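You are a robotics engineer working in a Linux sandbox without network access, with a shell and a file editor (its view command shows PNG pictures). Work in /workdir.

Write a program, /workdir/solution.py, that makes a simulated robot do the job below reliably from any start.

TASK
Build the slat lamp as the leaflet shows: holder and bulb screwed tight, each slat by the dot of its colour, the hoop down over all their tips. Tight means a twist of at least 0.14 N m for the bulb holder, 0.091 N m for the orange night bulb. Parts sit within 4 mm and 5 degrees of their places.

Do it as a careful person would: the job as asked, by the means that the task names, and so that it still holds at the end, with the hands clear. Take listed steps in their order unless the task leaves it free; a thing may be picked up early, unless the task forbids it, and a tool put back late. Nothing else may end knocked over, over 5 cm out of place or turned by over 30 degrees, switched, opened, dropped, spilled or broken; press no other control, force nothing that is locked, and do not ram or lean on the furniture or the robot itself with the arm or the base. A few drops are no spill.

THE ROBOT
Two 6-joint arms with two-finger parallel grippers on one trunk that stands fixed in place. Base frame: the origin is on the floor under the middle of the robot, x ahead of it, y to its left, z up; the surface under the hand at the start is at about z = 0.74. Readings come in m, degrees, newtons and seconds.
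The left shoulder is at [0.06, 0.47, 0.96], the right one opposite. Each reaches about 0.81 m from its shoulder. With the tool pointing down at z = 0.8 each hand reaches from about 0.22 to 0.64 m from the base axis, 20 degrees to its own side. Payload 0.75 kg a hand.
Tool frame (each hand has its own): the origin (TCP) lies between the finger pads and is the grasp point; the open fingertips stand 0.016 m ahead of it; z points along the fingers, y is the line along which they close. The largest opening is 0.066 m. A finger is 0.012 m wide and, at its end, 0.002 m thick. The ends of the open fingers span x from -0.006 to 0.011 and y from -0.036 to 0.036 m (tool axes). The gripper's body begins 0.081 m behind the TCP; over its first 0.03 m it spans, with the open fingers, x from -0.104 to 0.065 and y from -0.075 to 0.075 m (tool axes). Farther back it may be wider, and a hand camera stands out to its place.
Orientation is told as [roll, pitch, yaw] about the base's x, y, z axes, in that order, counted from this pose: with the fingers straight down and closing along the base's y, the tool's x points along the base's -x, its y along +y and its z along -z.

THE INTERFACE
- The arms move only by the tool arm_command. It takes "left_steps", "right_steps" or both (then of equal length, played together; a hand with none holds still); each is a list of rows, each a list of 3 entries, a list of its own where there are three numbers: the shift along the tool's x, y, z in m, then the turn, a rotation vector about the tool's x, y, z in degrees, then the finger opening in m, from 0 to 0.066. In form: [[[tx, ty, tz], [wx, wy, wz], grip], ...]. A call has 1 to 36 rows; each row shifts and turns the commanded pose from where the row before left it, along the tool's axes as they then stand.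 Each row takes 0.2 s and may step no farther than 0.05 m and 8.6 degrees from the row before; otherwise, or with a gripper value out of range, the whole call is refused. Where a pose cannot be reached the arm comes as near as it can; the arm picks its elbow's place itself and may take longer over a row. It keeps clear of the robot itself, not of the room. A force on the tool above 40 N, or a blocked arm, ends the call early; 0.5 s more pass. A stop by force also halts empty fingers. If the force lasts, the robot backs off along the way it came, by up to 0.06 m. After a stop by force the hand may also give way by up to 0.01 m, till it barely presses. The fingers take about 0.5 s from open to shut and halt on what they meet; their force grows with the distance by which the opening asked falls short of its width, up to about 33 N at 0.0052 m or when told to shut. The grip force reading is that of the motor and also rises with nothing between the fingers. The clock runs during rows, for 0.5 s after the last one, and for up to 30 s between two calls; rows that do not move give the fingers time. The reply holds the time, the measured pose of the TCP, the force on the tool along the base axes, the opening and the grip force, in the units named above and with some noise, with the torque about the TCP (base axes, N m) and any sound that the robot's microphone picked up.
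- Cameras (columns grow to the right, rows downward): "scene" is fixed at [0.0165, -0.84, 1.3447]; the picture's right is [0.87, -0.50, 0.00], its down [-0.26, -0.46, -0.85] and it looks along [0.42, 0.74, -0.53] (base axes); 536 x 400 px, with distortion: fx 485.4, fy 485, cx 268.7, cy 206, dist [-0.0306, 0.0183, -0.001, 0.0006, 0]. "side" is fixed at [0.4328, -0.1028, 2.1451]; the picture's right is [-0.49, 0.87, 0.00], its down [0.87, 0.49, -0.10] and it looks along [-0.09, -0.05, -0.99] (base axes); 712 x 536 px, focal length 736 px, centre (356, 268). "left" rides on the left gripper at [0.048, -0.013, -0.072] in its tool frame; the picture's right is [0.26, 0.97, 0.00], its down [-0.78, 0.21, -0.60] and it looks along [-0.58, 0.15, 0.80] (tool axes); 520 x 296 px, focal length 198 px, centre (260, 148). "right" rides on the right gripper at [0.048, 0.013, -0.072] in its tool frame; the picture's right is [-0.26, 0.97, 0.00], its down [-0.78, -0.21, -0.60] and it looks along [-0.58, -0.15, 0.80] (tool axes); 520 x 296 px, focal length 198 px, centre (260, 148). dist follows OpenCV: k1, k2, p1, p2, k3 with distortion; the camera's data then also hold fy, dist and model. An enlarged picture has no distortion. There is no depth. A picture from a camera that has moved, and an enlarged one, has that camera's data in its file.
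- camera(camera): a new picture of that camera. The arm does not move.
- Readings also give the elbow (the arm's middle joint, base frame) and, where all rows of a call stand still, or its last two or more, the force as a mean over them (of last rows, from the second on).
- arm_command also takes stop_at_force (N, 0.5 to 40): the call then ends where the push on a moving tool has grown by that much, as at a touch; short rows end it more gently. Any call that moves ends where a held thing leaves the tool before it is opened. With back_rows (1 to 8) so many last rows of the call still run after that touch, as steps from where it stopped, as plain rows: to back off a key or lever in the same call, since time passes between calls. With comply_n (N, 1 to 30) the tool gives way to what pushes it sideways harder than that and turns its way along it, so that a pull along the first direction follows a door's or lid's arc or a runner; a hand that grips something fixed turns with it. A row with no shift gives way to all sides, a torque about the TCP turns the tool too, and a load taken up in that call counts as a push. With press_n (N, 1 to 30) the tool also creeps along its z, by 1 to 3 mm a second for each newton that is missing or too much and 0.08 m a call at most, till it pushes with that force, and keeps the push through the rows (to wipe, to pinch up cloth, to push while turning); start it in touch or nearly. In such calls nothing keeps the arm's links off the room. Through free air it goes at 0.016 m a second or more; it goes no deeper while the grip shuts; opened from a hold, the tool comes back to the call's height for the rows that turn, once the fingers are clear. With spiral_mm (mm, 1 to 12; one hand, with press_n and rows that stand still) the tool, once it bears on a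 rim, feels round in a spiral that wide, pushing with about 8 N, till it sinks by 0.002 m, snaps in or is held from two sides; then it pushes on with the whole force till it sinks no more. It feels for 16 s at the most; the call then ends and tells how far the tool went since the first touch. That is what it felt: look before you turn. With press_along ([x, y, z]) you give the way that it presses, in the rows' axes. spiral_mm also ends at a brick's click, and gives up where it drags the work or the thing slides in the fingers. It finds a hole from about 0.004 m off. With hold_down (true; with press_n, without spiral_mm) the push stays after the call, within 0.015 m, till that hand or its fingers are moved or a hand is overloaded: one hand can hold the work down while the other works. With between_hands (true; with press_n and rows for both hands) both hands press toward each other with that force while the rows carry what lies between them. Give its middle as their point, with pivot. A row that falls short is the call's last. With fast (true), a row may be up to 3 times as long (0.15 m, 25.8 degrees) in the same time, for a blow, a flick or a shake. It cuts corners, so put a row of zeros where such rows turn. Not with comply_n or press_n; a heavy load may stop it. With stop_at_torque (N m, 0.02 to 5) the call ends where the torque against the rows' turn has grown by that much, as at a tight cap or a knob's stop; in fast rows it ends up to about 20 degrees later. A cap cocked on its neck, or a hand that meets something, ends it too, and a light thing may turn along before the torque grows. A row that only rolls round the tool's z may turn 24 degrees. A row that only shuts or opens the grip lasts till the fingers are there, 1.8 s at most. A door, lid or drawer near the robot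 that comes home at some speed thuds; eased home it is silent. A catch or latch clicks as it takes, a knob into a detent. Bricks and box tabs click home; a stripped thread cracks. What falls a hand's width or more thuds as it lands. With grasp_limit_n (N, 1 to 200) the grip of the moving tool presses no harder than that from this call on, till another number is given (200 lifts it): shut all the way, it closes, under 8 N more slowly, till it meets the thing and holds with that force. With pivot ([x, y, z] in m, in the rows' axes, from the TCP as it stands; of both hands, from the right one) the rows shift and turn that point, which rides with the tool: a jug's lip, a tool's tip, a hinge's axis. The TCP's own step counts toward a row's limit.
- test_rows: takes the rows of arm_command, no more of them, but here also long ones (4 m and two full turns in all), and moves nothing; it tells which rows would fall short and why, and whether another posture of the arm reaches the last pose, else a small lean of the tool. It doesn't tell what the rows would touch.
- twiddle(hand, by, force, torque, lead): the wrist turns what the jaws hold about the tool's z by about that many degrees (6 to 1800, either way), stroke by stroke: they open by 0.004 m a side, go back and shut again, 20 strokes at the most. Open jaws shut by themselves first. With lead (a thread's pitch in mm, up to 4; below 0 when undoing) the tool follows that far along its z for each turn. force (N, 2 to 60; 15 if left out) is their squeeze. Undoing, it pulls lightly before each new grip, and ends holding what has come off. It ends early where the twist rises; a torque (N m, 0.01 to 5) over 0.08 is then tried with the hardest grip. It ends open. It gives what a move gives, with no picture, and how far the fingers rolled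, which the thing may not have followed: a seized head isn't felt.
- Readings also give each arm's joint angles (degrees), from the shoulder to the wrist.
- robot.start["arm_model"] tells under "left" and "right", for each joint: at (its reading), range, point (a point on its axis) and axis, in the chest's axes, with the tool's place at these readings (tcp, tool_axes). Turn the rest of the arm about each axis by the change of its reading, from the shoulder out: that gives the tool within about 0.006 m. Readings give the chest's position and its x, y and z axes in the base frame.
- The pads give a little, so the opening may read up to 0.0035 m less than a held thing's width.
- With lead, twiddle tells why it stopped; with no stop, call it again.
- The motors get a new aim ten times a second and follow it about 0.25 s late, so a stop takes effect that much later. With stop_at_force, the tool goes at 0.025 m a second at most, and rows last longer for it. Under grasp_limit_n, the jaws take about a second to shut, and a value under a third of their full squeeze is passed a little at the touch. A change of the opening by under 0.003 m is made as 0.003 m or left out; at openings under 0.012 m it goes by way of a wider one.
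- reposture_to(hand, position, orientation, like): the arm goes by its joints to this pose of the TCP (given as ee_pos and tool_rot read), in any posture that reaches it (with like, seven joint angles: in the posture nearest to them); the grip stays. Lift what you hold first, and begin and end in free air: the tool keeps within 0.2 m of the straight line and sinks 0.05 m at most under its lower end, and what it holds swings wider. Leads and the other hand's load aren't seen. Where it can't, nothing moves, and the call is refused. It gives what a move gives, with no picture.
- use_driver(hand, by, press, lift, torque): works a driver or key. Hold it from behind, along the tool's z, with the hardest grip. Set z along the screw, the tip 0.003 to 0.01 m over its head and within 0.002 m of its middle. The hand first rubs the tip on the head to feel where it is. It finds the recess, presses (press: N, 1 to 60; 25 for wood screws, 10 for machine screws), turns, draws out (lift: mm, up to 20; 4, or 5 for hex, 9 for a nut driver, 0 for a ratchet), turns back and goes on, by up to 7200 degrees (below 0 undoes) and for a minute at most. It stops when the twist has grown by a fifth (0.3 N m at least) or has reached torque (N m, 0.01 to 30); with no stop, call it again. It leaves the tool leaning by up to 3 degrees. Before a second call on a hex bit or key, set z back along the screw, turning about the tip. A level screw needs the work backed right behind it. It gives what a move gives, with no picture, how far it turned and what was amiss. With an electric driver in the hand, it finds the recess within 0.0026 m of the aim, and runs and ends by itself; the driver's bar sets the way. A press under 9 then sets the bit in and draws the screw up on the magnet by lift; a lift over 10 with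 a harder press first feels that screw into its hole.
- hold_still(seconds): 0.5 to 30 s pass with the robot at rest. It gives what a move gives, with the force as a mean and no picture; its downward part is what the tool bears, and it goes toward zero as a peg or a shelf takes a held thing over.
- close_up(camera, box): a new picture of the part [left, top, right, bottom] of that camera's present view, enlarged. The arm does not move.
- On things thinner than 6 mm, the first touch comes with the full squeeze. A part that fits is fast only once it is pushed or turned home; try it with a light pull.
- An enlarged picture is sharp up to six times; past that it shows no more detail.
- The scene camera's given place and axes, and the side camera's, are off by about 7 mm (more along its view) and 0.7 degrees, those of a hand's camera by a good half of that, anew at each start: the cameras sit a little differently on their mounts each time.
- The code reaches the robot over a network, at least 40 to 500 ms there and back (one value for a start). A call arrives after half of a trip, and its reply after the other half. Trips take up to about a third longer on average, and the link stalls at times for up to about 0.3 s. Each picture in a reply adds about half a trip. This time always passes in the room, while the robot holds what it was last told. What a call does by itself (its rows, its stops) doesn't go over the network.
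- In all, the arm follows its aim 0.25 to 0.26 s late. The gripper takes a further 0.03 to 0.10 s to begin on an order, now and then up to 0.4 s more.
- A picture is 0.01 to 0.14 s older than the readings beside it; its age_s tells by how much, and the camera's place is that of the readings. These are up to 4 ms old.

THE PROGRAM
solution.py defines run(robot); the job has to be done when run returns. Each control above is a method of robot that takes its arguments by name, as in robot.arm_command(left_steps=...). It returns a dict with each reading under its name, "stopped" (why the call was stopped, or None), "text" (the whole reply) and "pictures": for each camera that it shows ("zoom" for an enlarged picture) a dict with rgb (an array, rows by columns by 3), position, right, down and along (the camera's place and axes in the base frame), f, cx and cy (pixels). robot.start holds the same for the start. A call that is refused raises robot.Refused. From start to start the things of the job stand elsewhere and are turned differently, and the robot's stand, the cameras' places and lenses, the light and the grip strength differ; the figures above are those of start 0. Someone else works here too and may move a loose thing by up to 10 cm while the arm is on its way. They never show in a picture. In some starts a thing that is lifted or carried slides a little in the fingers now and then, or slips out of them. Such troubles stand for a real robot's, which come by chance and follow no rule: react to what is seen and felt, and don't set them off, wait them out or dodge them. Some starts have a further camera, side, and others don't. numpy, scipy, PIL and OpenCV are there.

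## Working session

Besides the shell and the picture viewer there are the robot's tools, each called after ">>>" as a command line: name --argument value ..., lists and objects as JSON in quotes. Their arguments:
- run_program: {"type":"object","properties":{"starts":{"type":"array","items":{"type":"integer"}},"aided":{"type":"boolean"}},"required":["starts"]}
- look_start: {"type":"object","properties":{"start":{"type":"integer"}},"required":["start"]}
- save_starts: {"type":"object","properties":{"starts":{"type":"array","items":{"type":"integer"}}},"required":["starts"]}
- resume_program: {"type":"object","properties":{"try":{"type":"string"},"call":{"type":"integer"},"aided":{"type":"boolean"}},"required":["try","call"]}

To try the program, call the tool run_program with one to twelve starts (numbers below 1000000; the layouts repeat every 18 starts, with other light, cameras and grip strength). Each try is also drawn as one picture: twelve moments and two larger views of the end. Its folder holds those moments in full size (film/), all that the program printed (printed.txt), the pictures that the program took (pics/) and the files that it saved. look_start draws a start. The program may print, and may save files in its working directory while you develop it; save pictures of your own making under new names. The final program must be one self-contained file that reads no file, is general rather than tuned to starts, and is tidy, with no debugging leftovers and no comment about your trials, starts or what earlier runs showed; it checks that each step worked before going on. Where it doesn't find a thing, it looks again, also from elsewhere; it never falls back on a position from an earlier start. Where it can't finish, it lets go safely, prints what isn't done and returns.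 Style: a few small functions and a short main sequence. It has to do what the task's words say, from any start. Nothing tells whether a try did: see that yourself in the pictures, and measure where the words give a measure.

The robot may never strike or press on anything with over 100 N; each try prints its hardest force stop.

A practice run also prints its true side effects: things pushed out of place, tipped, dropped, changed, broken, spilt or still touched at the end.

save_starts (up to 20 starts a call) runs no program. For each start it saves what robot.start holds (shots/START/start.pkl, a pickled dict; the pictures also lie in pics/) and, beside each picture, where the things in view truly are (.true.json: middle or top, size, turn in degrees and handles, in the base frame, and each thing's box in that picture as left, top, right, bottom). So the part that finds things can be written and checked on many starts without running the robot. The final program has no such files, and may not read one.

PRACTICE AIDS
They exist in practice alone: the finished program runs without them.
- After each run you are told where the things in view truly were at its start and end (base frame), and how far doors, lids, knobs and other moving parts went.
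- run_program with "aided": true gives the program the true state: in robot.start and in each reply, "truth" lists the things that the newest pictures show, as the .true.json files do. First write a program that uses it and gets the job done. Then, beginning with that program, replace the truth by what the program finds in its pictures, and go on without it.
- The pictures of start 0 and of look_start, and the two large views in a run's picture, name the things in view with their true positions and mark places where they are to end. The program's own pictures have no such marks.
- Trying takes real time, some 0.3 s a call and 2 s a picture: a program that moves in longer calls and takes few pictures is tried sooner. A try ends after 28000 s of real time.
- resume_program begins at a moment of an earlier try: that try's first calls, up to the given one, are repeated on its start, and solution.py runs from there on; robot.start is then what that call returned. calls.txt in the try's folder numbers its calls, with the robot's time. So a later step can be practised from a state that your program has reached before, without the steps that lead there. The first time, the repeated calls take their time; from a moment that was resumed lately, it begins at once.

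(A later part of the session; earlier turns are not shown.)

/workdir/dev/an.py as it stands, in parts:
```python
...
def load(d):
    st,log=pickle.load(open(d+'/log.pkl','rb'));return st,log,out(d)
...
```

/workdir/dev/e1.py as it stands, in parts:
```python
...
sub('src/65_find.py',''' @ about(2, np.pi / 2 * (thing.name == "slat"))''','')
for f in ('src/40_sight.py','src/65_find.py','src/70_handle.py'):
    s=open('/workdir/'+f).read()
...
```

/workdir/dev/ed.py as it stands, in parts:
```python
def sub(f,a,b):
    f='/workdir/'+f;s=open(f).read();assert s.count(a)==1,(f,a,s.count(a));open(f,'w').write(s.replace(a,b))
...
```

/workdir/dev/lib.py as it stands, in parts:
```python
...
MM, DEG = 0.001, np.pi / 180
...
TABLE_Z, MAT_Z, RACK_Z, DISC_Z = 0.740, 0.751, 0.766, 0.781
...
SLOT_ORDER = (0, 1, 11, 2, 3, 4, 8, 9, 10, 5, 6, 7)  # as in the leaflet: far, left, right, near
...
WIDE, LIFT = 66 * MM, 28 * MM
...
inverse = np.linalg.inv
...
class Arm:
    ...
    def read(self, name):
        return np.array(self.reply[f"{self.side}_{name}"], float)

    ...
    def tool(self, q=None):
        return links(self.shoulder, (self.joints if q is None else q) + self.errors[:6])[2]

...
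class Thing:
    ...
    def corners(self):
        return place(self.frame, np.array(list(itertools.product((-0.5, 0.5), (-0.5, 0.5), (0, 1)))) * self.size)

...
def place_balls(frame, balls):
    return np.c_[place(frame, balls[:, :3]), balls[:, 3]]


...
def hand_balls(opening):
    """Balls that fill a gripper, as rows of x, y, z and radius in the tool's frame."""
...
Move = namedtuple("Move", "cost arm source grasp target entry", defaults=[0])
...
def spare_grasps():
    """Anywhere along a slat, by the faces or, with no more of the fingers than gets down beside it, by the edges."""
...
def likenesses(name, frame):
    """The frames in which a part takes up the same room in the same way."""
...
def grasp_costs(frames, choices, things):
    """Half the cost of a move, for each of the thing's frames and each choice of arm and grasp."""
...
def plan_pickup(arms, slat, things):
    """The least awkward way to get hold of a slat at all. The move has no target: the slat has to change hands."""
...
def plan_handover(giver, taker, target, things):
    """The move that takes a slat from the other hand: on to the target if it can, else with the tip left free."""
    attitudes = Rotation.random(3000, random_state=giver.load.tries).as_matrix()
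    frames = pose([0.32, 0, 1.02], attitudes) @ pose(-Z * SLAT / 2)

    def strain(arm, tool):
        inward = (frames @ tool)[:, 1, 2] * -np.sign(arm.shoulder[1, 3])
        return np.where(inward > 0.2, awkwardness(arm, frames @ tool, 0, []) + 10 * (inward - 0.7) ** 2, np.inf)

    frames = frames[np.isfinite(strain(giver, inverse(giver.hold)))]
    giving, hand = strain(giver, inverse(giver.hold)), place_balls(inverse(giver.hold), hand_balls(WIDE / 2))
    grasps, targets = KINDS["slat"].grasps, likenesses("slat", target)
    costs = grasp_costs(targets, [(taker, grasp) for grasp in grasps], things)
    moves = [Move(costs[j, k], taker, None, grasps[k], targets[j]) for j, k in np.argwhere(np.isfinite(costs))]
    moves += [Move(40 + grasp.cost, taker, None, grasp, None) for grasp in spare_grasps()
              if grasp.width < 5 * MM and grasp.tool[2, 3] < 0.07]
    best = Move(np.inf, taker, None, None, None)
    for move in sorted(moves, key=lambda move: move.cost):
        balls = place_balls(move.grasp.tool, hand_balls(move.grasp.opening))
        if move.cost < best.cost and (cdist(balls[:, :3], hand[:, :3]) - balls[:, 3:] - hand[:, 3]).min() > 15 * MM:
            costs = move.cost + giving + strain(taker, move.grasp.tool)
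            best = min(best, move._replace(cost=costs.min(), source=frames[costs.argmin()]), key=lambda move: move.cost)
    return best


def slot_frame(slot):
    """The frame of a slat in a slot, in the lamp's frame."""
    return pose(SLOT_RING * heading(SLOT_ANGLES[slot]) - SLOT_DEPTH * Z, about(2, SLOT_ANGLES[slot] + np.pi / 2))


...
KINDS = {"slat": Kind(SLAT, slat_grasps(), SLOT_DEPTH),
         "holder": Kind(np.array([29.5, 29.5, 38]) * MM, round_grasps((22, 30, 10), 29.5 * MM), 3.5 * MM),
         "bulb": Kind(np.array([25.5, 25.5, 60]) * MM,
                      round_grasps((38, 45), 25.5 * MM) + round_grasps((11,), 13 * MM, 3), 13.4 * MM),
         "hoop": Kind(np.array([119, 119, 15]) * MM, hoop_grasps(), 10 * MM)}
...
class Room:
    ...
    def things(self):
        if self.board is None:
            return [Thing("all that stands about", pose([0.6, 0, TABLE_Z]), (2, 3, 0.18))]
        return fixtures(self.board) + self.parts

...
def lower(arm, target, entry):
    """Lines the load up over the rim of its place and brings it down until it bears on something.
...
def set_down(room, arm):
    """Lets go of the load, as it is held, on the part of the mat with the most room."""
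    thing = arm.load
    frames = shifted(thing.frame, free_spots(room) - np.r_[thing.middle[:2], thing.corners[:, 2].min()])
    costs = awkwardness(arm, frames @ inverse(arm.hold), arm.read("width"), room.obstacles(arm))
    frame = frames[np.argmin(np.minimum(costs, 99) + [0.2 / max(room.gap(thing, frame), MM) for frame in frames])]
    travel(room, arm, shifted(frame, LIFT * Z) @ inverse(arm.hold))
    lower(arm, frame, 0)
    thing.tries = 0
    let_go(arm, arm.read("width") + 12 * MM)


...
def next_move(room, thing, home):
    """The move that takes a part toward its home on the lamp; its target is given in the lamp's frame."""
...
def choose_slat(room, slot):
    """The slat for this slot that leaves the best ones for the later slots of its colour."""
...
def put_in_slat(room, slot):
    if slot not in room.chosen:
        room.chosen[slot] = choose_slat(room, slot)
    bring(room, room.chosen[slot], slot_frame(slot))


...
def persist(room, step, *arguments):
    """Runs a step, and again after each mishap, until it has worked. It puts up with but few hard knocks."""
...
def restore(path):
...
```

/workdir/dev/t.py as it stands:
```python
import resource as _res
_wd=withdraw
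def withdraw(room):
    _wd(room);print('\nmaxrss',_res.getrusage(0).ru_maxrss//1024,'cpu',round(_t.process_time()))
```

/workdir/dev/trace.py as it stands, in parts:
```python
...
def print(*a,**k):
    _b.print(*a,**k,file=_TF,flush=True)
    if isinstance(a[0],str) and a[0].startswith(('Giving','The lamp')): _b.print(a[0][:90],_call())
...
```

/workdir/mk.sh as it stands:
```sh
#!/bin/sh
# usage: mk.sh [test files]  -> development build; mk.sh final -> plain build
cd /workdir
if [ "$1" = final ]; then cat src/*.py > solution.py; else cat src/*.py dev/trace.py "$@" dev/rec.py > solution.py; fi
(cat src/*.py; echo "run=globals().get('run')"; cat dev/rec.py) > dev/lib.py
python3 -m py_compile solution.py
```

```bash
cd /workdir/dev && cat > ho.py <<'E'
import sys,time
import lib
from lib import *
for d in ('1006','311'):
    room=lib.restore(f'../runs/047_start{d}/ck_unreach11.pkl')
    giver=next(a for a in room.arms if a.load);taker=giver.other;slat=giver.load
    g=inverse(giver.hold);print(d,giver.side,g[:3,3]/MM,g[:3,:3].round(2).tolist())
    target=room.lamp@slot_frame(8);things=[t for t in room.things() if t is not slat]
    hand=place_balls(g,hand_balls(WIDE/2))
    grasps, targets = KINDS["slat"].grasps, likenesses("slat", target)
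    for a in room.arms: print(a.side,np.isfinite(grasp_costs(targets, [(a, grasp) for grasp in grasps], things)).sum())
    o=[]
    for gr in spare_grasps():
        if gr.width<5*MM:
            b=place_balls(gr.tool,hand_balls(gr.opening));o.append(((cdist(b[:,:3],hand[:,:3])-b[:,3:]-hand[:,3]).min()/MM,gr.tool[2,3]/MM,np.degrees(np.arccos(-gr.tool[2,2]))))
    o=np.array(o)
    for lo,hi in((0,25),(25,50),(50,70),(70,100),(100,130)):
        k=(o[:,1]>lo)&(o[:,1]<=hi);print(lo,hi,o[k][np.argsort(-o[k,0])[:3]].round(0).tolist())
E
python3 ho.py; python3 - <<'E'
import pickle,numpy as np
start,log=pickle.load(open('/workdir/runs/047_start1006/log.pkl','rb'))
for i in range(676,722):
    n,k,d=log[i]
    if isinstance(d,str): print(i+1,d);continue
    if n=='arm_command': print(i+1,list(k)[0][:5],len(list(k.values())[0]),d['right_ee_pos'],d['right_tool_rot'],d['right_wrist_force'],d['right_joint angles'] if 'right_joint angles' in d else '',d['right_width'],'STOP' if d['stopped'] else '')
E
```

```text
1006 right [ -0.   -10.37  31.15] [[-0.0, 1.0, 0.0], [-0.59, -0.0, 0.81], [0.81, 0.0, 0.59]]
right 298
left 0
0 25 [[-1.0, 3.0, 138.0], [-1.0, 3.0, 138.0], [-4.0, 3.0, 150.0]]
25 50 [[-3.0, 47.0, 42.0], [-3.0, 47.0, 42.0], [-4.0, 43.0, 42.0]]
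50 70 [[15.0, 70.0, 54.0], [15.0, 70.0, 54.0], [14.0, 67.0, 42.0]]
70 100 [[35.0, 95.0, 42.0], [35.0, 95.0, 42.0], [35.0, 94.0, 54.0]]
100 130 [[58.0, 116.0, 66.0], [58.0, 116.0, 66.0], [57.0, 119.0, 42.0]]
311 right [ -0.   -15.33  36.95] [[0.0, -1.0, 0.0], [0.41, 0.0, 0.91], [-0.91, -0.0, 0.41]]
right 272
left 0
0 25 [[6.0, 4.0, 126.0], [6.0, 4.0, 126.0], [5.0, 7.0, 138.0]]
25 50 [[-3.0, 41.0, 54.0], [-3.0, 41.0, 54.0], [-4.0, 44.0, 66.0]]
50 70 [[14.0, 67.0, 42.0], [14.0, 67.0, 42.0], [14.0, 70.0, 54.0]]
70 100 [[35.0, 95.0, 42.0], [35.0, 95.0, 42.0], [34.0, 94.0, 54.0]]
100 130 [[57.0, 116.0, 66.0], [57.0, 116.0, 66.0], [57.0, 119.0, 42.0]]
677 right 3 [0.3426, -0.2986, 0.7832] [-3.3, 34.9, 94.2] [1.1, 2.8, 3.0] [47.3, 31.1, 0.0, 111.7, -30.6, 63.8, -27.7] 0.0266 
678 right 3 [0.3425, -0.3012, 0.7791] [-3.4, 34.8, 94.1] [1.3, 2.5, 4.0] [47.0, 31.5, 0.0, 112.2, -31.0, 62.9, -27.3] 0.0266 
679 right 3 [0.3427, -0.3022, 0.7771] [-3.3, 34.9, 94.1] [0.6, 1.2, 4.2] [46.9, 31.8, 0.0, 112.3, -31.1, 62.7, -27.2] 0.0266 
680 right 3 [0.3429, -0.3024, 0.7766] [-3.5, 34.9, 94.1] [0.3, 1.0, 5.8] [46.9, 31.8, 0.0, 112.4, -31.3, 62.4, -27.0] 0.0168 
681 right 7 [0.3433, -0.3027, 0.8039] [-3.3, 34.7, 94.2] [5.2, 6.5, -6.1] [46.7, 27.7, 0.0, 112.4, -30.1, 65.8, -29.6] 0.0168 
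682 right 6 [0.3439, -0.303, 0.8235] [-3.7, 34.8, 93.9] [0.1, -0.5, -7.9] [46.7, 24.8, 0.0, 112.3, -29.8, 68.3, -30.9] 0.0168 
683 right 6 [0.3434, -0.3032, 0.8445] [-3.7, 34.8, 93.9] [0.1, -1.3, -7.0] [46.8, 22.0, 0.0, 111.9, -29.2, 71.3, -32.5] 0.0168 
684 right 6 [0.3437, -0.3031, 0.8641] [-3.7, 34.8, 94.1] [-0.7, -0.6, -6.2] [46.8, 19.4, 0.0, 111.2, -28.8, 74.0, -34.3] 0.0168 
685 right 6 [0.3321, -0.308, 0.9261] [-4.1, 34.9, 93.9] [1.2, -0.5, -6.0] [47.7, 10.7, 0.0, 110.2, -27.8, 82.8, -38.1] 0.0168 
686 right 9 [0.2318, -0.3641, 0.9003] [7.3, 33.3, 80.9] [5.8, 7.4, -2.7] [44.3, 1.8, 0.0, 128.0, -12.9, 82.2, -28.9] 0.0168 
687 right 11 [0.2893, -0.4464, 0.8143] [-4.6, 35.9, 87.3] [1.5, 2.5, 3.9] [32.8, 11.9, 0.0, 140.3, -40.2, 54.1, -24.4] 0.0168 
688 right 5 [0.2883, -0.4645, 0.7891] [-3.4, 34.4, 94.1] [2.3, 2.4, 4.5] [29.3, 14.8, 0.0, 144.7, -49.2, 45.0, -22.9] 0.0168 
689 right 5 [0.2868, -0.4649, 0.773] [-2.8, 34.5, 94.5] [-5.0, -1.8, 5.7] [29.4, 18.8, 0.0, 144.6, -51.7, 42.9, -19.4] 0.0168 
690 right 2 [0.2874, -0.464, 0.7683] [-3.6, 34.6, 93.9] [-2.9, -2.3, 5.2] [29.7, 20.0, 0.0, 144.5, -53.1, 42.2, -16.9] 0.0168 
691 right 3 [0.2879, -0.4639, 0.7654] [-3.5, 34.6, 94.1] [-5.2, -1.6, 6.4] [29.7, 20.7, 0.0, 144.4, -53.8, 41.8, -16.3] 0.0168 
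692 right 3 [0.2877, -0.4643, 0.7633] [-3.5, 34.6, 94.1] [-6.0, -2.0, 10.6] [29.6, 21.3, 0.0, 144.4, -54.3, 41.6, -15.6] 0.0168 
693 right 3 [0.288, -0.4645, 0.7628] [-3.8, 34.9, 93.9] [-10.1, 1.2, 30.4] [29.8, 21.5, 0.0, 144.3, -54.7, 41.7, -14.9] 0.0168 
694 right 3 [0.2878, -0.4644, 0.763] [-3.9, 35.2, 93.9] [-1.3, 5.5, 10.2] [30.0, 21.6, 0.0, 144.3, -54.8, 41.9, -14.6] 0.0168 STOP
695 right 6 [0.2863, -0.4638, 0.7739] [-2.7, 35.2, 94.3] [1.5, 1.7, -8.8] [30.1, 19.0, 0.0, 144.3, -51.3, 43.8, -19.0] 0.0168 
696 right 4 [0.2898, -0.4639, 0.7896] [-3.2, 35.5, 94.2] [-2.1, -0.8, -7.7] [30.0, 15.6, 0.0, 144.0, -49.2, 46.3, -22.4] 0.0168 
697 right 5 [0.2896, -0.4628, 0.7743] [-3.1, 34.9, 94.3] [-3.6, -1.0, 4.4] [29.7, 18.9, 0.0, 143.9, -51.5, 43.6, -19.3] 0.0168 
698 right 3 [0.2878, -0.4651, 0.768] [-2.6, 35.1, 94.2] [-4.1, -1.6, 5.4] [29.4, 20.5, 0.0, 143.9, -52.4, 43.0, -18.0] 0.0168 
699 right 3 [0.2872, -0.4647, 0.7658] [-2.5, 35.2, 94.2] [-3.5, -4.0, 5.3] [29.6, 21.1, 0.0, 143.8, -52.5, 42.8, -17.5] 0.0168 
700 right 3 [0.287, -0.4642, 0.7633] [-2.5, 35.2, 94.0] [-4.9, -2.8, 6.9] [29.7, 21.8, 0.0, 143.6, -52.7, 42.6, -16.9] 0.0168 
701 right 3 [0.2875, -0.4643, 0.7628] [-2.7, 35.3, 93.8] [-10.1, 0.8, 25.7] [29.7, 22.0, 0.0, 143.6, -53.0, 42.6, -16.4] 0.0168 
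702 right 3 [0.2873, -0.4643, 0.7629] [-2.7, 35.6, 93.9] [-2.4, 5.6, 9.6] [30.0, 22.1, 0.0, 143.5, -53.2, 42.9, -16.1] 0.0168 STOP
703 right 6 [0.2887, -0.464, 0.7776] [-2.7, 35.7, 94.4] [5.3, 2.5, -9.3] [30.1, 18.6, 0.0, 143.8, -50.8, 44.9, -19.8] 0.0168 
704 right 4 [0.288, -0.4639, 0.7893] [-2.7, 35.8, 94.5] [5.4, 3.9, -9.0] [30.1, 15.8, 0.0, 144.0, -48.9, 46.6, -22.7] 0.0168 
705 right 5 [0.2876, -0.465, 0.7743] [-2.5, 35.8, 94.2] [-4.9, -2.4, 4.9] [29.9, 19.4, 0.0, 143.7, -51.0, 44.5, -19.3] 0.0168 
706 right 3 [0.2889, -0.4634, 0.7689] [-3.3, 35.8, 94.0] [-2.9, -2.5, 5.5] [30.3, 20.7, 0.0, 143.7, -52.8, 43.6, -16.8] 0.0168 
707 right 3 [0.2872, -0.4644, 0.766] [-4.0, 35.5, 93.6] [2.9, 1.2, 3.8] [30.3, 21.1, 0.0, 144.4, -54.4, 42.6, -14.8] 0.0168 
708 right 3 [0.2869, -0.4648, 0.764] [-3.9, 35.6, 93.8] [0.9, 1.3, 4.8] [30.3, 21.6, 0.0, 144.5, -54.8, 42.3, -14.3] 0.0168 
709 right 3 [0.2865, -0.4654, 0.7625] [-3.4, 36.2, 93.9] [-12.2, -1.6, 25.3] [30.4, 22.3, 0.0, 144.1, -54.6, 42.9, -14.3] 0.0168 
710 right 3 [0.2865, -0.4654, 0.7625] [-2.9, 36.5, 94.7] [-2.2, 5.1, 9.8] [30.6, 22.5, 0.0, 143.9, -54.5, 43.2, -14.9] 0.0168 STOP
711 right 6 [0.2877, -0.4633, 0.7781] [-2.7, 36.0, 95.0] [5.3, 1.8, -9.2] [30.6, 18.5, 0.0, 144.0, -51.1, 45.0, -19.7] 0.0168 
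712 right 4 [0.2882, -0.4649, 0.7896] [-2.7, 36.0, 95.3] [5.5, 3.7, -9.8] [30.2, 15.6, 0.0, 144.4, -49.8, 46.4, -22.5] 0.0168 
713 right 5 [0.2872, -0.4652, 0.7745] [-2.5, 36.0, 95.2] [-3.9, -3.6, 5.8] [30.2, 19.3, 0.0, 144.2, -52.0, 44.4, -19.0] 0.0168 
714 right 3 [0.2865, -0.4639, 0.7681] [-2.5, 36.0, 95.2] [-4.8, -3.9, 5.7] [30.6, 20.9, 0.0, 144.1, -53.0, 43.6, -17.2] 0.0168 
715 right 3 [0.2883, -0.4634, 0.7659] [-2.5, 36.0, 95.5] [-5.8, -1.6, 5.7] [30.4, 21.5, 0.0, 143.8, -53.6, 43.2, -16.9] 0.0168 
716 right 3 [0.2881, -0.4634, 0.7629] [-2.8, 35.9, 95.1] [-4.2, -1.9, 6.4] [30.4, 22.1, 0.0, 143.7, -54.2, 42.8, -15.9] 0.0168 
717 right 3 [0.2883, -0.4636, 0.7624] [-2.9, 36.1, 95.1] [-8.7, -0.4, 23.6] [30.5, 22.3, 0.0, 143.7, -54.5, 42.9, -15.4] 0.0168 
718 right 3 [0.2882, -0.4636, 0.7625] [-3.4, 36.5, 94.5] [-2.5, 5.0, 9.9] [30.9, 22.5, 0.0, 143.7, -54.7, 43.2, -14.4] 0.0168 STOP
719 right 6 [0.2881, -0.4635, 0.7777] [-3.4, 36.7, 93.9] [5.6, 1.9, -9.3] [30.9, 19.0, 0.0, 143.8, -51.5, 45.6, -18.2] 0.0168 
720 right 4 [0.2874, -0.4646, 0.7893] [-3.3, 36.7, 94.2] [4.6, 3.5, -9.0] [30.8, 16.1, 0.0, 144.3, -49.9, 47.0, -20.9] 0.0168 
721 right 5 [0.2873, -0.4648, 0.7758] [-3.4, 36.6, 94.1] [-5.3, -1.7, 5.0] [30.7, 19.4, 0.0, 144.1, -52.2, 45.0, -17.6] 0.0168 
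722 right 3 [0.288, -0.4642, 0.7689] [-3.4, 36.6, 93.8] [-4.1, -3.4, 6.0] [30.8, 21.2, 0.0, 143.7, -53.1, 44.3, -15.9] 0.0168 
```

```bash
cd /workdir/dev && ls ../runs/*/ck_unreach* | wc -l; cat > later.py <<'E'
import sys,glob
import lib
from lib import *
from multiprocessing import Pool
def f(p):
    try:
        room=lib.restore(p)
        if any(a.load for a in room.arms): return p,'held'
        slot,slat=list(room.chosen.items())[-1]
        if slat.on_lamp: return p,'?'
        o=[];rel=(slat.middle-room.lamp[:3,3])/MM;slat.tries=0
        order=list(SLOT_ORDER[SLOT_ORDER.index(slot):])
        for s in order:
            c=room.dot_colours[s]
            free=[q for q in room.parts if q.colour==c and not q.on_lamp and q is not slat]
            if c==slat.colour: o.append((s,round(plan_pickup(room.arms,slat,room.things()).cost)) if np.isfinite(plan_pickup(room.arms,slat,room.things()).cost) else (s,'x'))
            if not free: break
            q=min(free,key=lambda q:np.linalg.norm(q.middle-slat.middle));q.frame=room.lamp@slot_frame(s);q.on_lamp=True
        return p,rel.round(0),o
    except Exception as e: return p,repr(e)
with Pool(6) as P:
    for r in P.imap(f,sorted(glob.glob('../runs/*/ck_unreach*'))): print(r[0][8:-4],*r[1:])
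E
timeout 500 python3 later.py
```

```text
9
042_start272/ck_unreach4 IndexError('list index out of range')
042_start273/ck_unreach12 [ 10. -98. -29.] [(9, 'x'), (5, 17)]
042_start274/ck_unreach6 [-13. 118. -27.] [(1, 'x'), (9, 'x'), (5, 'x')]
042_start275/ck_unreach5 [ 43. 107. -28.] [(0, 'x'), (4, 14), (8, 15)]
042_start281/ck_unreach15 held
047_start1006/ck_unreach11 held
047_start290/ck_unreach5 [ 43. 119. -28.] [(0, 'x'), (4, 35), (8, 35)]
047_start311/ck_unreach11 held
047_start333/ck_unreach12 [-69. -96. -24.] [(9, 'x'), (5, 'x')]
```

```bash
cd /workdir/dev && cp -r ../src src_old10 && cat ed.py && python3 - <<'E'
from ed import *
sub('50_moves.py','''    moves += [Move(40 + grasp.cost, taker, None, grasp, None) for grasp in spare_grasps()
              if grasp.width < 5 * MM and grasp.tool[2, 3] < 0.07]
''','''    moves += [Move(40 + grasp.cost + 30 * (grasp.tool[2, 3] > 0.07), taker, None, grasp, None)
              for grasp in spare_grasps() if grasp.width < 5 * MM]
''')
sub('50_moves.py','''on to the target if it can, else with the tip left free."""''','''on to the target if it can, else best with the tip free."""''')
sub('70_handle.py','''    lower(arm, frame, 0)
    thing.tries = 0
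''','''    with suppress(Trouble):  # a stop by force means that it is down
        lower(arm, frame, 0)
    thing.tries = 0
''')
sub('80_build.py','''    if slot not in room.chosen:
        room.chosen[slot] = choose_slat(room, slot)
''','''    """A fallen slat that is hard to get at is left for a later slot, when the racks are emptier."""
    slat, empty_handed = room.chosen.get(slot), all(arm.load is None for arm in room.arms)
    if slat is None or (empty_handed and slat.tries > 1 and slat.corners[:, 2].max() < DISC_Z):
        room.chosen[slot] = choose_slat(room, slot)
''')
E
cd .. && ./mk.sh final && cd dev && cat > ho.py <<'E'
import sys,time
import lib
from lib import *
for p in ('047_start1006/ck_unreach11','047_start311/ck_unreach11','042_start281/ck_unreach15'):
    room=lib.restore(f'../runs/{p}.pkl');slot,slat=list(room.chosen.items())[-1];print(p,slot)
    for k in range(6):
        giver=next(a for a in room.arms if a.load);t=time.time()
        print('  holds',giver.side,(inverse(giver.hold)[:3,3]/MM).round(),end=' ')
        try: m=next_move(room,slat,slot_frame(slot))
        except Trouble as e: print(e);break
        print('->',m.arm.side,round(m.cost),(m.grasp.tool[:3,3]/MM).round(),round(np.degrees(np.arccos(-m.grasp.tool[2,2]))),m.target is not None,f'{time.time()-t:.1f}s')
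        if m.target is not None: break
        giver.load=None;m.arm.load=slat;m.arm.hold=inverse(m.grasp.tool)
E
python3 ho.py
```

```text
def sub(f,a,b):
    f='/workdir/'+f;s=open(f).read();assert s.count(a)==1,(f,a,s.count(a));open(f,'w').write(s.replace(a,b))
def between(f,a,b,new):
    f='/workdir/'+f;s=open(f).read();i=s.index(a);j=s.index(b,i) if b else len(s);open(f,'w').write(s[:i]+new+s[j:])
047_start1006/ck_unreach11 8
  holds right [ -0. -10.  31.] the slat cannot be reached
047_start311/ck_unreach11 8
  holds right [ -0. -15.  37.] the slat cannot be reached
042_start281/ck_unreach15 6
  holds right [ -0. -16.  37.] Traceback (most recent call last):
  File "<stdin>", line 2, in <module>
  File "/workdir/dev/ed.py", line 2, in sub
    f='/workdir/'+f;s=open(f).read();assert s.count(a)==1,(f,a,s.count(a));open(f,'w').write(s.replace(a,b))
                      ~~~~^^^
FileNotFoundError: [Errno 2] No such file or directory: '/workdir/50_moves.py'
Traceback (most recent call last):
  File "/workdir/dev/ho.py", line 9, in <module>
    try: m=next_move(room,slat,slot_frame(slot))
           ~~~~~~~~~^^^^^^^^^^^^^^^^^^^^^^^^^^^^
  File "/workdir/dev/lib.py", line 1529, in next_move
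    move = plan_handover(giver, giver.other, target, [other for other in things if other is not thing])
                                ^^^^^^^^^^^
AttributeError: 'Arm' object has no attribute 'other'. Did you mean: 'steer'?
```

```bash
cd /workdir/dev && python3 - <<'E'
from ed import *
sub('src/50_moves.py','''    moves += [Move(40 + grasp.cost, taker, None, grasp, None) for grasp in spare_grasps()
              if grasp.width < 5 * MM and grasp.tool[2, 3] < 0.07]
''','''    moves += [Move(40 + grasp.cost + 30 * (grasp.tool[2, 3] > 0.07), taker, None, grasp, None)
              for grasp in spare_grasps() if grasp.width < 5 * MM]
''')
sub('src/50_moves.py','''on to the target if it can, else with the tip left free."""''','''on to the target if it can, else best with the tip free."""''')
sub('src/70_handle.py','''    lower(arm, frame, 0)
    thing.tries = 0
''','''    with suppress(Trouble):  # a stop by force means that it is down
        lower(arm, frame, 0)
    thing.tries = 0
''')
sub('src/80_build.py','''    if slot not in room.chosen:
        room.chosen[slot] = choose_slat(room, slot)
''','''    """A fallen slat that is hard to get at is left for a later slot, when the racks are emptier."""
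    slat, empty_handed = room.chosen.get(slot), all(arm.load is None for arm in room.arms)
    if slat is None or (empty_handed and slat.tries > 1 and slat.corners[:, 2].max() < DISC_Z):
        room.chosen[slot] = choose_slat(room, slot)
''')
E
cd .. && ./mk.sh final && cd dev && sed -i "s/slot,slat=list/room.arms[0].other,room.arms[1].other=room.arms[::-1];slot,slat=list/" ho.py && python3 ho.py
```

```text
047_start1006/ck_unreach11 8
  holds right [ -0. -10.  31.] -> left 77 [ 9.  0. 83.] 90 False 0.1s
  holds left [ 9.  0. 83.] -> right 6 [  2.   0. 122.] 5 True 0.3s
047_start311/ck_unreach11 8
  holds right [ -0. -15.  37.] -> left 77 [-9.  0. 89.] 90 False 0.1s
  holds left [-9.  0. 89.] -> right 6 [ -2.   0. 128.] 5 True 0.2s
042_start281/ck_unreach15 6
  holds right [ -0. -16.  37.] -> left 77 [-9.  0. 89.] 90 False 0.1s
  holds left [-9.  0. 89.] -> right 7 [ -2.   0. 128.] 5 True 0.2s
```

```bash
cd /workdir && cat > dev/t_rs.py <<'E'
def run(robot):
    import pickle
    for p in ('047_start1006/ck_unreach11','047_start311/ck_unreach11','047_start290/ck_unreach5'):
        path='/workdir/runs/'+p+'.pkl';n=pickle.load(open(path,'rb'))[0]
        log=pickle.load(open(path.rsplit('/',1)[0]+'/log.pkl','rb'))[1]
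        d=next(d for _,_,d in log[:n][::-1] if 'right_ee_pos' in d)
        if 'right_ee_pos' in robot.start and np.linalg.norm(np.subtract(d['right_ee_pos'],robot.start['right_ee_pos']))<3*MM: break
    else: print('Giving no match',list(robot.start));return
    room=restore(path);slot=list(room.chosen)[-1]
    for s in SLOT_ORDER[SLOT_ORDER.index(slot):]: persist(room,put_in_slat,s)
    persist(room,put_on_hoop);persist(room,withdraw);print('The lamp is built.')
E
./mk.sh dev/t.py dev/t_rs.py; python3 - <<'E'
import pickle
for p in ('047_start1006/ck_unreach11','047_start311/ck_unreach11','047_start290/ck_unreach5'):
    n=pickle.load(open('/workdir/runs/'+p+'.pkl','rb'))[0];print(p,n)
    L=open('/workdir/runs/'+p.split('/')[0]+'/calls.txt').read().splitlines();print([l[:70] for l in L[n-2:n+1]])
E
```

```text
047_start1006/ck_unreach11 681
['680 1537.8 s arm_command', '681 1540.0 s arm_command', '682 1559.6 s arm_command']
047_start311/ck_unreach11 686
['685 1420.4 s arm_command', '686 1422.4 s arm_command', '687 1426.7 s arm_command']
047_start290/ck_unreach5 453
['452 1091.2 s arm_command', '453 1091.5 s close_up', '454 1102.4 s arm_command']
```

>>> resume_program --try "047_start1006" --call 681 --aided true

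```text
start 1006: the program ran to its end; ended at 2090 s after 235 calls; force stops 0; side effects: none; picture: runs/048_start1006/film.png
truly, at the start (base frame, m): shade slat middle [0.324, -0.345, 0.813], turned -90.0 degrees; shade slat middle [0.278, -0.035, 0.813], turned -90.0 degrees; shade slat middle [0.416, -0.345, 0.813], turned -90.0 degrees; shade slat middle [0.462, -0.035, 0.813], turned -90.0 degrees; shade slat middle [0.37, -0.035, 0.813], turned -90.0 degrees; shade slat middle [0.462, -0.345, 0.813], turned -90.0 degrees; shade slat middle [0.508, -0.035, 0.813], turned -90.0 degrees; shade slat middle [0.278, -0.345, 0.813], turned -90.0 degrees; shade slat middle [0.508, -0.345, 0.813], turned -90.0 degrees; shade slat middle [0.416, -0.035, 0.813], turned -90.0 degrees; shade slat middle [0.324, -0.035, 0.813], turned -90.0 degrees; shade slat middle [0.37, -0.345, 0.813], turned -90.0 degrees; grooved hoop middle [0.357, 0.082, 0.758], turned -43.0 degrees; bulb holder middle [0.324, -0.563, 0.766], turned 9.0 degrees; orange night bulb middle [0.435, -0.393, 0.763], turned -101.0 degrees; slotted lamp base middle [0.405, -0.19, 0.771], turned -90.0 degrees
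truly, at the end (base frame, m): shade slat middle [0.429, -0.232, 0.827], turned -151.0 degrees; shade slat middle [0.447, -0.214, 0.827], turned 59.0 degrees; shade slat middle [0.381, -0.231, 0.827], turned -30.0 degrees; shade slat middle [0.405, -0.238, 0.827], turned 179.0 degrees; shade slat middle [0.43, -0.148, 0.827], turned 149.0 degrees; shade slat middle [0.364, -0.213, 0.827], turned 119.0 degrees; shade slat middle [0.454, -0.19, 0.827], turned -91.0 degrees; shade slat middle [0.447, -0.166, 0.827], turned -61.0 degrees; shade slat middle [0.358, -0.189, 0.827], turned -91.0 degrees; shade slat middle [0.406, -0.142, 0.827], turned 179.0 degrees; shade slat middle [0.382, -0.148, 0.828], turned -150.0 degrees; shade slat middle [0.364, -0.165, 0.827], turned -121.0 degrees; grooved hoop middle [0.406, -0.189, 0.887], turned 161.0 degrees; bulb holder middle [0.405, -0.19, 0.8], turned 0.0 degrees; orange night bulb middle [0.405, -0.19, 0.832], turned 54.0 degrees; slotted lamp base middle [0.405, -0.19, 0.771], turned -91.0 degrees
The lamp is built. 916
```

>>> resume_program --try "047_start290" --call 453 --aided true

```text
start 290: the program ran to its end; ended at 1683 s after 279 calls; force stops 1, the hardest at 40 N; side effects: none; picture: runs/049_start290/film.png
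truly, at the start (base frame, m): shade slat middle [0.324, -0.295, 0.813], turned -90.0 degrees; shade slat middle [0.278, 0.015, 0.813], turned -90.0 degrees; shade slat middle [0.416, -0.295, 0.813], turned -90.0 degrees; shade slat middle [0.462, 0.015, 0.813], turned -90.0 degrees; shade slat middle [0.37, 0.015, 0.813], turned -90.0 degrees; shade slat middle [0.462, -0.295, 0.813], turned -90.0 degrees; shade slat middle [0.508, 0.015, 0.813], turned -90.0 degrees; shade slat middle [0.278, -0.295, 0.813], turned -90.0 degrees; shade slat middle [0.508, -0.295, 0.813], turned -90.0 degrees; shade slat middle [0.416, 0.015, 0.813], turned -90.0 degrees; shade slat middle [0.324, 0.015, 0.813], turned -90.0 degrees; shade slat middle [0.37, -0.295, 0.813], turned -90.0 degrees; grooved hoop middle [0.414, 0.126, 0.758], turned 60.0 degrees; bulb holder middle [0.359, -0.503, 0.766], turned -145.0 degrees; orange night bulb middle [0.453, -0.369, 0.763], turned -1.0 degrees; slotted lamp base middle [0.405, -0.14, 0.771], turned -90.0 degrees
truly, at the end (base frame, m): shade slat middle [0.323, -0.295, 0.813], turned -90.0 degrees; shade slat middle [0.277, 0.015, 0.813], turned -90.0 degrees; shade slat middle [0.455, -0.141, 0.827], turned -91.0 degrees; shade slat middle [0.461, 0.015, 0.813], turned -90.0 degrees; shade slat middle [0.369, 0.015, 0.813], turned -90.0 degrees; shade slat middle [0.446, -0.165, 0.827], turned -122.0 degrees; shade slat middle [0.448, -0.02, 0.753], turned 80.0 degrees; shade slat middle [0.277, -0.295, 0.813], turned -90.0 degrees; shade slat middle [0.43, -0.098, 0.827], turned 149.0 degrees; shade slat middle [0.406, -0.092, 0.827], turned 179.0 degrees; shade slat middle [0.383, -0.099, 0.827], turned -151.0 degrees;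 shade slat middle [0.447, -0.117, 0.827], turned 119.0 degrees; grooved hoop middle [0.414, 0.126, 0.758], turned 60.0 degrees; bulb holder middle [0.405, -0.14, 0.8], turned -24.0 degrees; orange night bulb middle [0.405, -0.14, 0.832], turned 175.0 degrees; slat lamp leaflet middle [0.67, -0.147, 0.873], turned -91.0 degrees

CRASH DeadEnd('the same step keeps failing')['run:1865', 'run:1815', 'persist:1780', 'persist:1683']
```

```bash
cd /workdir; grep -v "^    \(low\|desc\)" runs/049_start290/trace.txt | cut -c1-330 | tail -52; head -12 runs/048_start1006/trace.txt | cut -c1-300
```

```text
@453 take slat green [9 -155 32] r cost 8 lean 5 w3 ->[48 0 -16] #0 c0.88 [-0.3 -2.2 0.0 -2.8 0.1 0.7]
    own #1 c0.88 [-0.0 0.4 0.4 0.2 -0.1 0.6]
@477 take slat blue [-37 -154 32] r cost 9 lean 5 w3 ->[42 24 -16] #3 c0.89 [0.5 1.1 -0.0 2.1 0.1 0.1]
    own #4 c0.86 [-0.4 -0.6 0.4 -0.3 0.3 0.4]
@501 take slat yellow [55 -155 32] r cost 9 lean 5 w3 ->[42 -24 -16] #6 c0.89 [-0.1 -1.1 0.0 -2.1 0.1 0.7]
    own #7 c0.87 [-1.5 0.5 0.4 0.3 0.5 0.6]
@525 take slat red [101 -156 33] r cost 10 lean 5 w3 ->[24 42 -16] #9 c0.89 [-0.2 -2.0 0.0 -2.5 0.2 1.4]
    own #10 c0.87 [-2.0 0.5 0.5 0.2 0.8 0.7]
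@550 take slat yellow [13 155 32] r cost 9 lean 10 w3 ->[-0 48 -16] #12 c0.89 [0.3 0.7 0.0 2.5 0.0 1.0]
    own #13 c0.88 [0.1 -0.5 0.4 -0.2 0.1 0.5]
@576 take slat green [-79 156 32] r cost 9 lean 5 w3 ->[-24 42 -16] #15 c0.89 [-0.7 -0.7 -0.0 -2.1 -0.2 0.5]
    own #16 c0.84 [-0.1 0.5 0.4 0.3 -0.2 0.5]
 exam@606 #19 c0.86 [-0.2 -0.2 -0.0 0.1 0.1 0.2] tip0.10 tip0.40 again [44.1 118.9 -27.9] [0.04 -1.00 0.01]
@612 take slat green [44 119 -28] r cost 36 lean -78 w18 ->spare [-0 -16 11] 78 #20 c0.85 [0.4 -0.3 0.4 -0.1 0.1 0.1]   [stopped at call 622 arm_command stopped in row 3 (right hand): the force on the tool passed its limit at 40 N (the readings are from after the stop); the commanded pose is now the measured one ]
Mishap: the right arm stopped in row 3 (right hand): the force on the tool passed its limit at 40 N (the readings are from after the stop); the commanded pose is now the measured one.
 exam@623 #21 c0.86 [0.4 0.9 0.1 -0.0 -0.4 -2.0] tip0.09 tip0.38 again [43.8 119.6 -28.6] [0.07 -1.00 0.01]Mishap: the slat cannot be reached.
 exam@630 #22 c0.86 [-0.6 -0.6 -0.2 -0.1 0.2 1.9] tip0.13 tip0.36 again [43.9 119.2 -28.2] [0.04 -1.00 0.00]Mishap: the slat cannot be reached.
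 exam@636 #23 c0.86 [0.1 0.1 0.1 0.0 0.0 0.6] tip0.13 tip0.35 again [43.8 119.3 -28.2] [0.03 -1.00 0.00]Mishap: the slat cannot be reached.
 exam@642 #24 c0.86 [-0.0 0.0 -0.2 0.2 -0.0 -0.6] tip0.13 tip0.38 again [43.9 119.2 -28.1] [0.04 -1.00 0.01]Mishap: the slat cannot be reached.
 exam@648 #25 c0.86 [0.0 -0.0 0.0 -0.1 -0.0 -0.1] tip0.13 tip0.35 again [43.9 119.2 -28.2] [0.04 -1.00 0.00]Mishap: the slat cannot be reached.
 exam@654 #26 c0.86 [-0.2 -0.1 0.1 0.1 0.1 0.1] tip0.13 tip0.39 again [43.8 119.1 -28.0] [0.04 -1.00 0.01]Mishap: the slat cannot be reached.
 exam@660 #27 c0.86 [0.1 0.1 -0.1 -0.2 0.0 -0.1] tip0.13 tip0.36 again [44.0 119.2 -28.3] [0.04 -1.00 0.00]Mishap: the slat cannot be reached.
 exam@666 #28 c0.86 [0.1 0.1 0.1 0.1 -0.1 0.3] tip0.10 tip0.35 again [43.9 119.3 -28.3] [0.04 -1.00 0.00]Mishap: the slat cannot be reached.
 exam@672 #29 c0.86 [-0.0 0.0 0.1 -0.0 0.0 0.0] tip0.13 tip0.36 again [43.8 119.3 -28.3] [0.04 -1.00 0.00]Mishap: the slat cannot be reached.
 exam@678 #30 c0.86 [-0.1 0.1 0.1 0.1 0.0 -0.1] tip0.13 tip0.38 again [43.7 119.2 -28.3] [0.04 -1.00 0.01]Mishap: the slat cannot be reached.
 exam@684 #31 c0.86 [-0.1 -0.1 -0.1 -0.1 0.0 -0.1] tip0.13 tip0.38 again [43.7 119.1 -28.3] [0.04 -1.00 0.00]Mishap: the slat cannot be reached.
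 exam@690 #32 c0.86 [-0.0 0.0 -0.0 0.2 0.0 0.2] tip0.10 tip0.38 again [43.8 119.1 -28.1] [0.04 -1.00 0.01]Mishap: the slat cannot be reached.
 exam@696 #33 c0.86 [0.4 0.3 0.0 -0.2 -0.1 0.7] tip0.13 tip0.33 again [43.8 119.5 -28.5] [0.02 -1.00 0.00]Mishap: the slat cannot be reached.
 exam@702 #34 c0.86 [-0.4 -0.5 -0.3 0.1 0.0 -0.5] tip0.13 tip0.38 again [44.0 119.0 -27.9] [0.03 -1.00 0.01]Mishap: the slat cannot be reached.
 exam@708 #35 c0.86 [0.1 0.2 -0.1 -0.0 0.0 -0.4] tip0.13 tip0.36 again [44.1 119.2 -28.2] [0.04 -1.00 0.01]Mishap: the slat cannot be reached.
 exam@714 #36 c0.86 [-0.0 -0.2 0.1 -0.1 -0.0 0.2] tip0.13 tip0.36 again [44.0 119.2 -28.1] [0.04 -1.00 0.00]Mishap: the slat cannot be reached.
 exam@720 #37 c0.86 [0.0 0.5 0.1 0.0 0.0 0.5] tip0.10 tip0.36 again [43.9 119.2 -28.5] [0.03 -1.00 0.01]Mishap: the slat cannot be reached.
 exam@726 #38 c0.86 [-0.0 -0.6 -0.3 -0.1 -0.0 -0.0] tip0.13 tip0.35 again [44.2 119.1 -28.1] [0.03 -1.00 0.00]Mishap: the slat cannot be reached.

CRASH DeadEnd('the same step keeps failing')['run:1865', 'run:1815', 'persist:1780', 'persist:1683']
  !find_route@681: there is no free way for the right arm
Mishap: there is no free way for the right arm.
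  !find_route@682: there is no free way for the right arm
Mishap: there is no free way for the right arm.
  !find_route@683: there is no free way for the right arm
Mishap: there is no free way for the right arm.

@686 take slat green [-81 188 233] l cost 77 lean -90 w3 ->spare [9 0 83] 90 #0 c0.85 [-0.6 0.8 -0.2 0.7 0.5 0.4]
    desc True [-3.2 14.8 14.2][-1.9 8.3 9.1][-0.7 3.0 3.2][-0.2 0.2 -0.2] w2.1
@698 take slat green [-79 190 238] r cost 6 lean -0 w3 ->[-24 -42 -16] #1 c0.82 [-0.9 0.5 0.2 0.0 -0.8 1.1]
    desc True [-7.6 -13.9 13.8][-4.1 -7.7 7.1][-1.8 -3.7 2.9][-0.2 -0.0 -0.2] w2.1 dots2/0.0 lamp [0.2 -0.0 -0.1 -0.0 -0.0 0.1]
    own #2 c0.84 [-2.1 1.2 -0.3 0.5 1.1 -0.5]
```

```bash
cd /workdir && ./mk.sh final && python3 dev/unused.py; awk 'length>120' solution.py | wc -l; wc -l solution.py; grep -nE "open\(|pickle|truth|imwrite|np\.save|start [0-9]" solution.py; md5sum solution.py
```

```text
unused top ['run']
unused attr set() []
longest [(33, 'take'), (31, 'find_route'), (26, 'screw'), (24, 'scan'), (24, 'measure_load'), (23, 'plan_handover'), (23, 'fit_part'), (22, 'send')]
blank runs 0
0
1700 solution.py
e23d3192a9f95a600642d2fb1b41649d  solution.py
```

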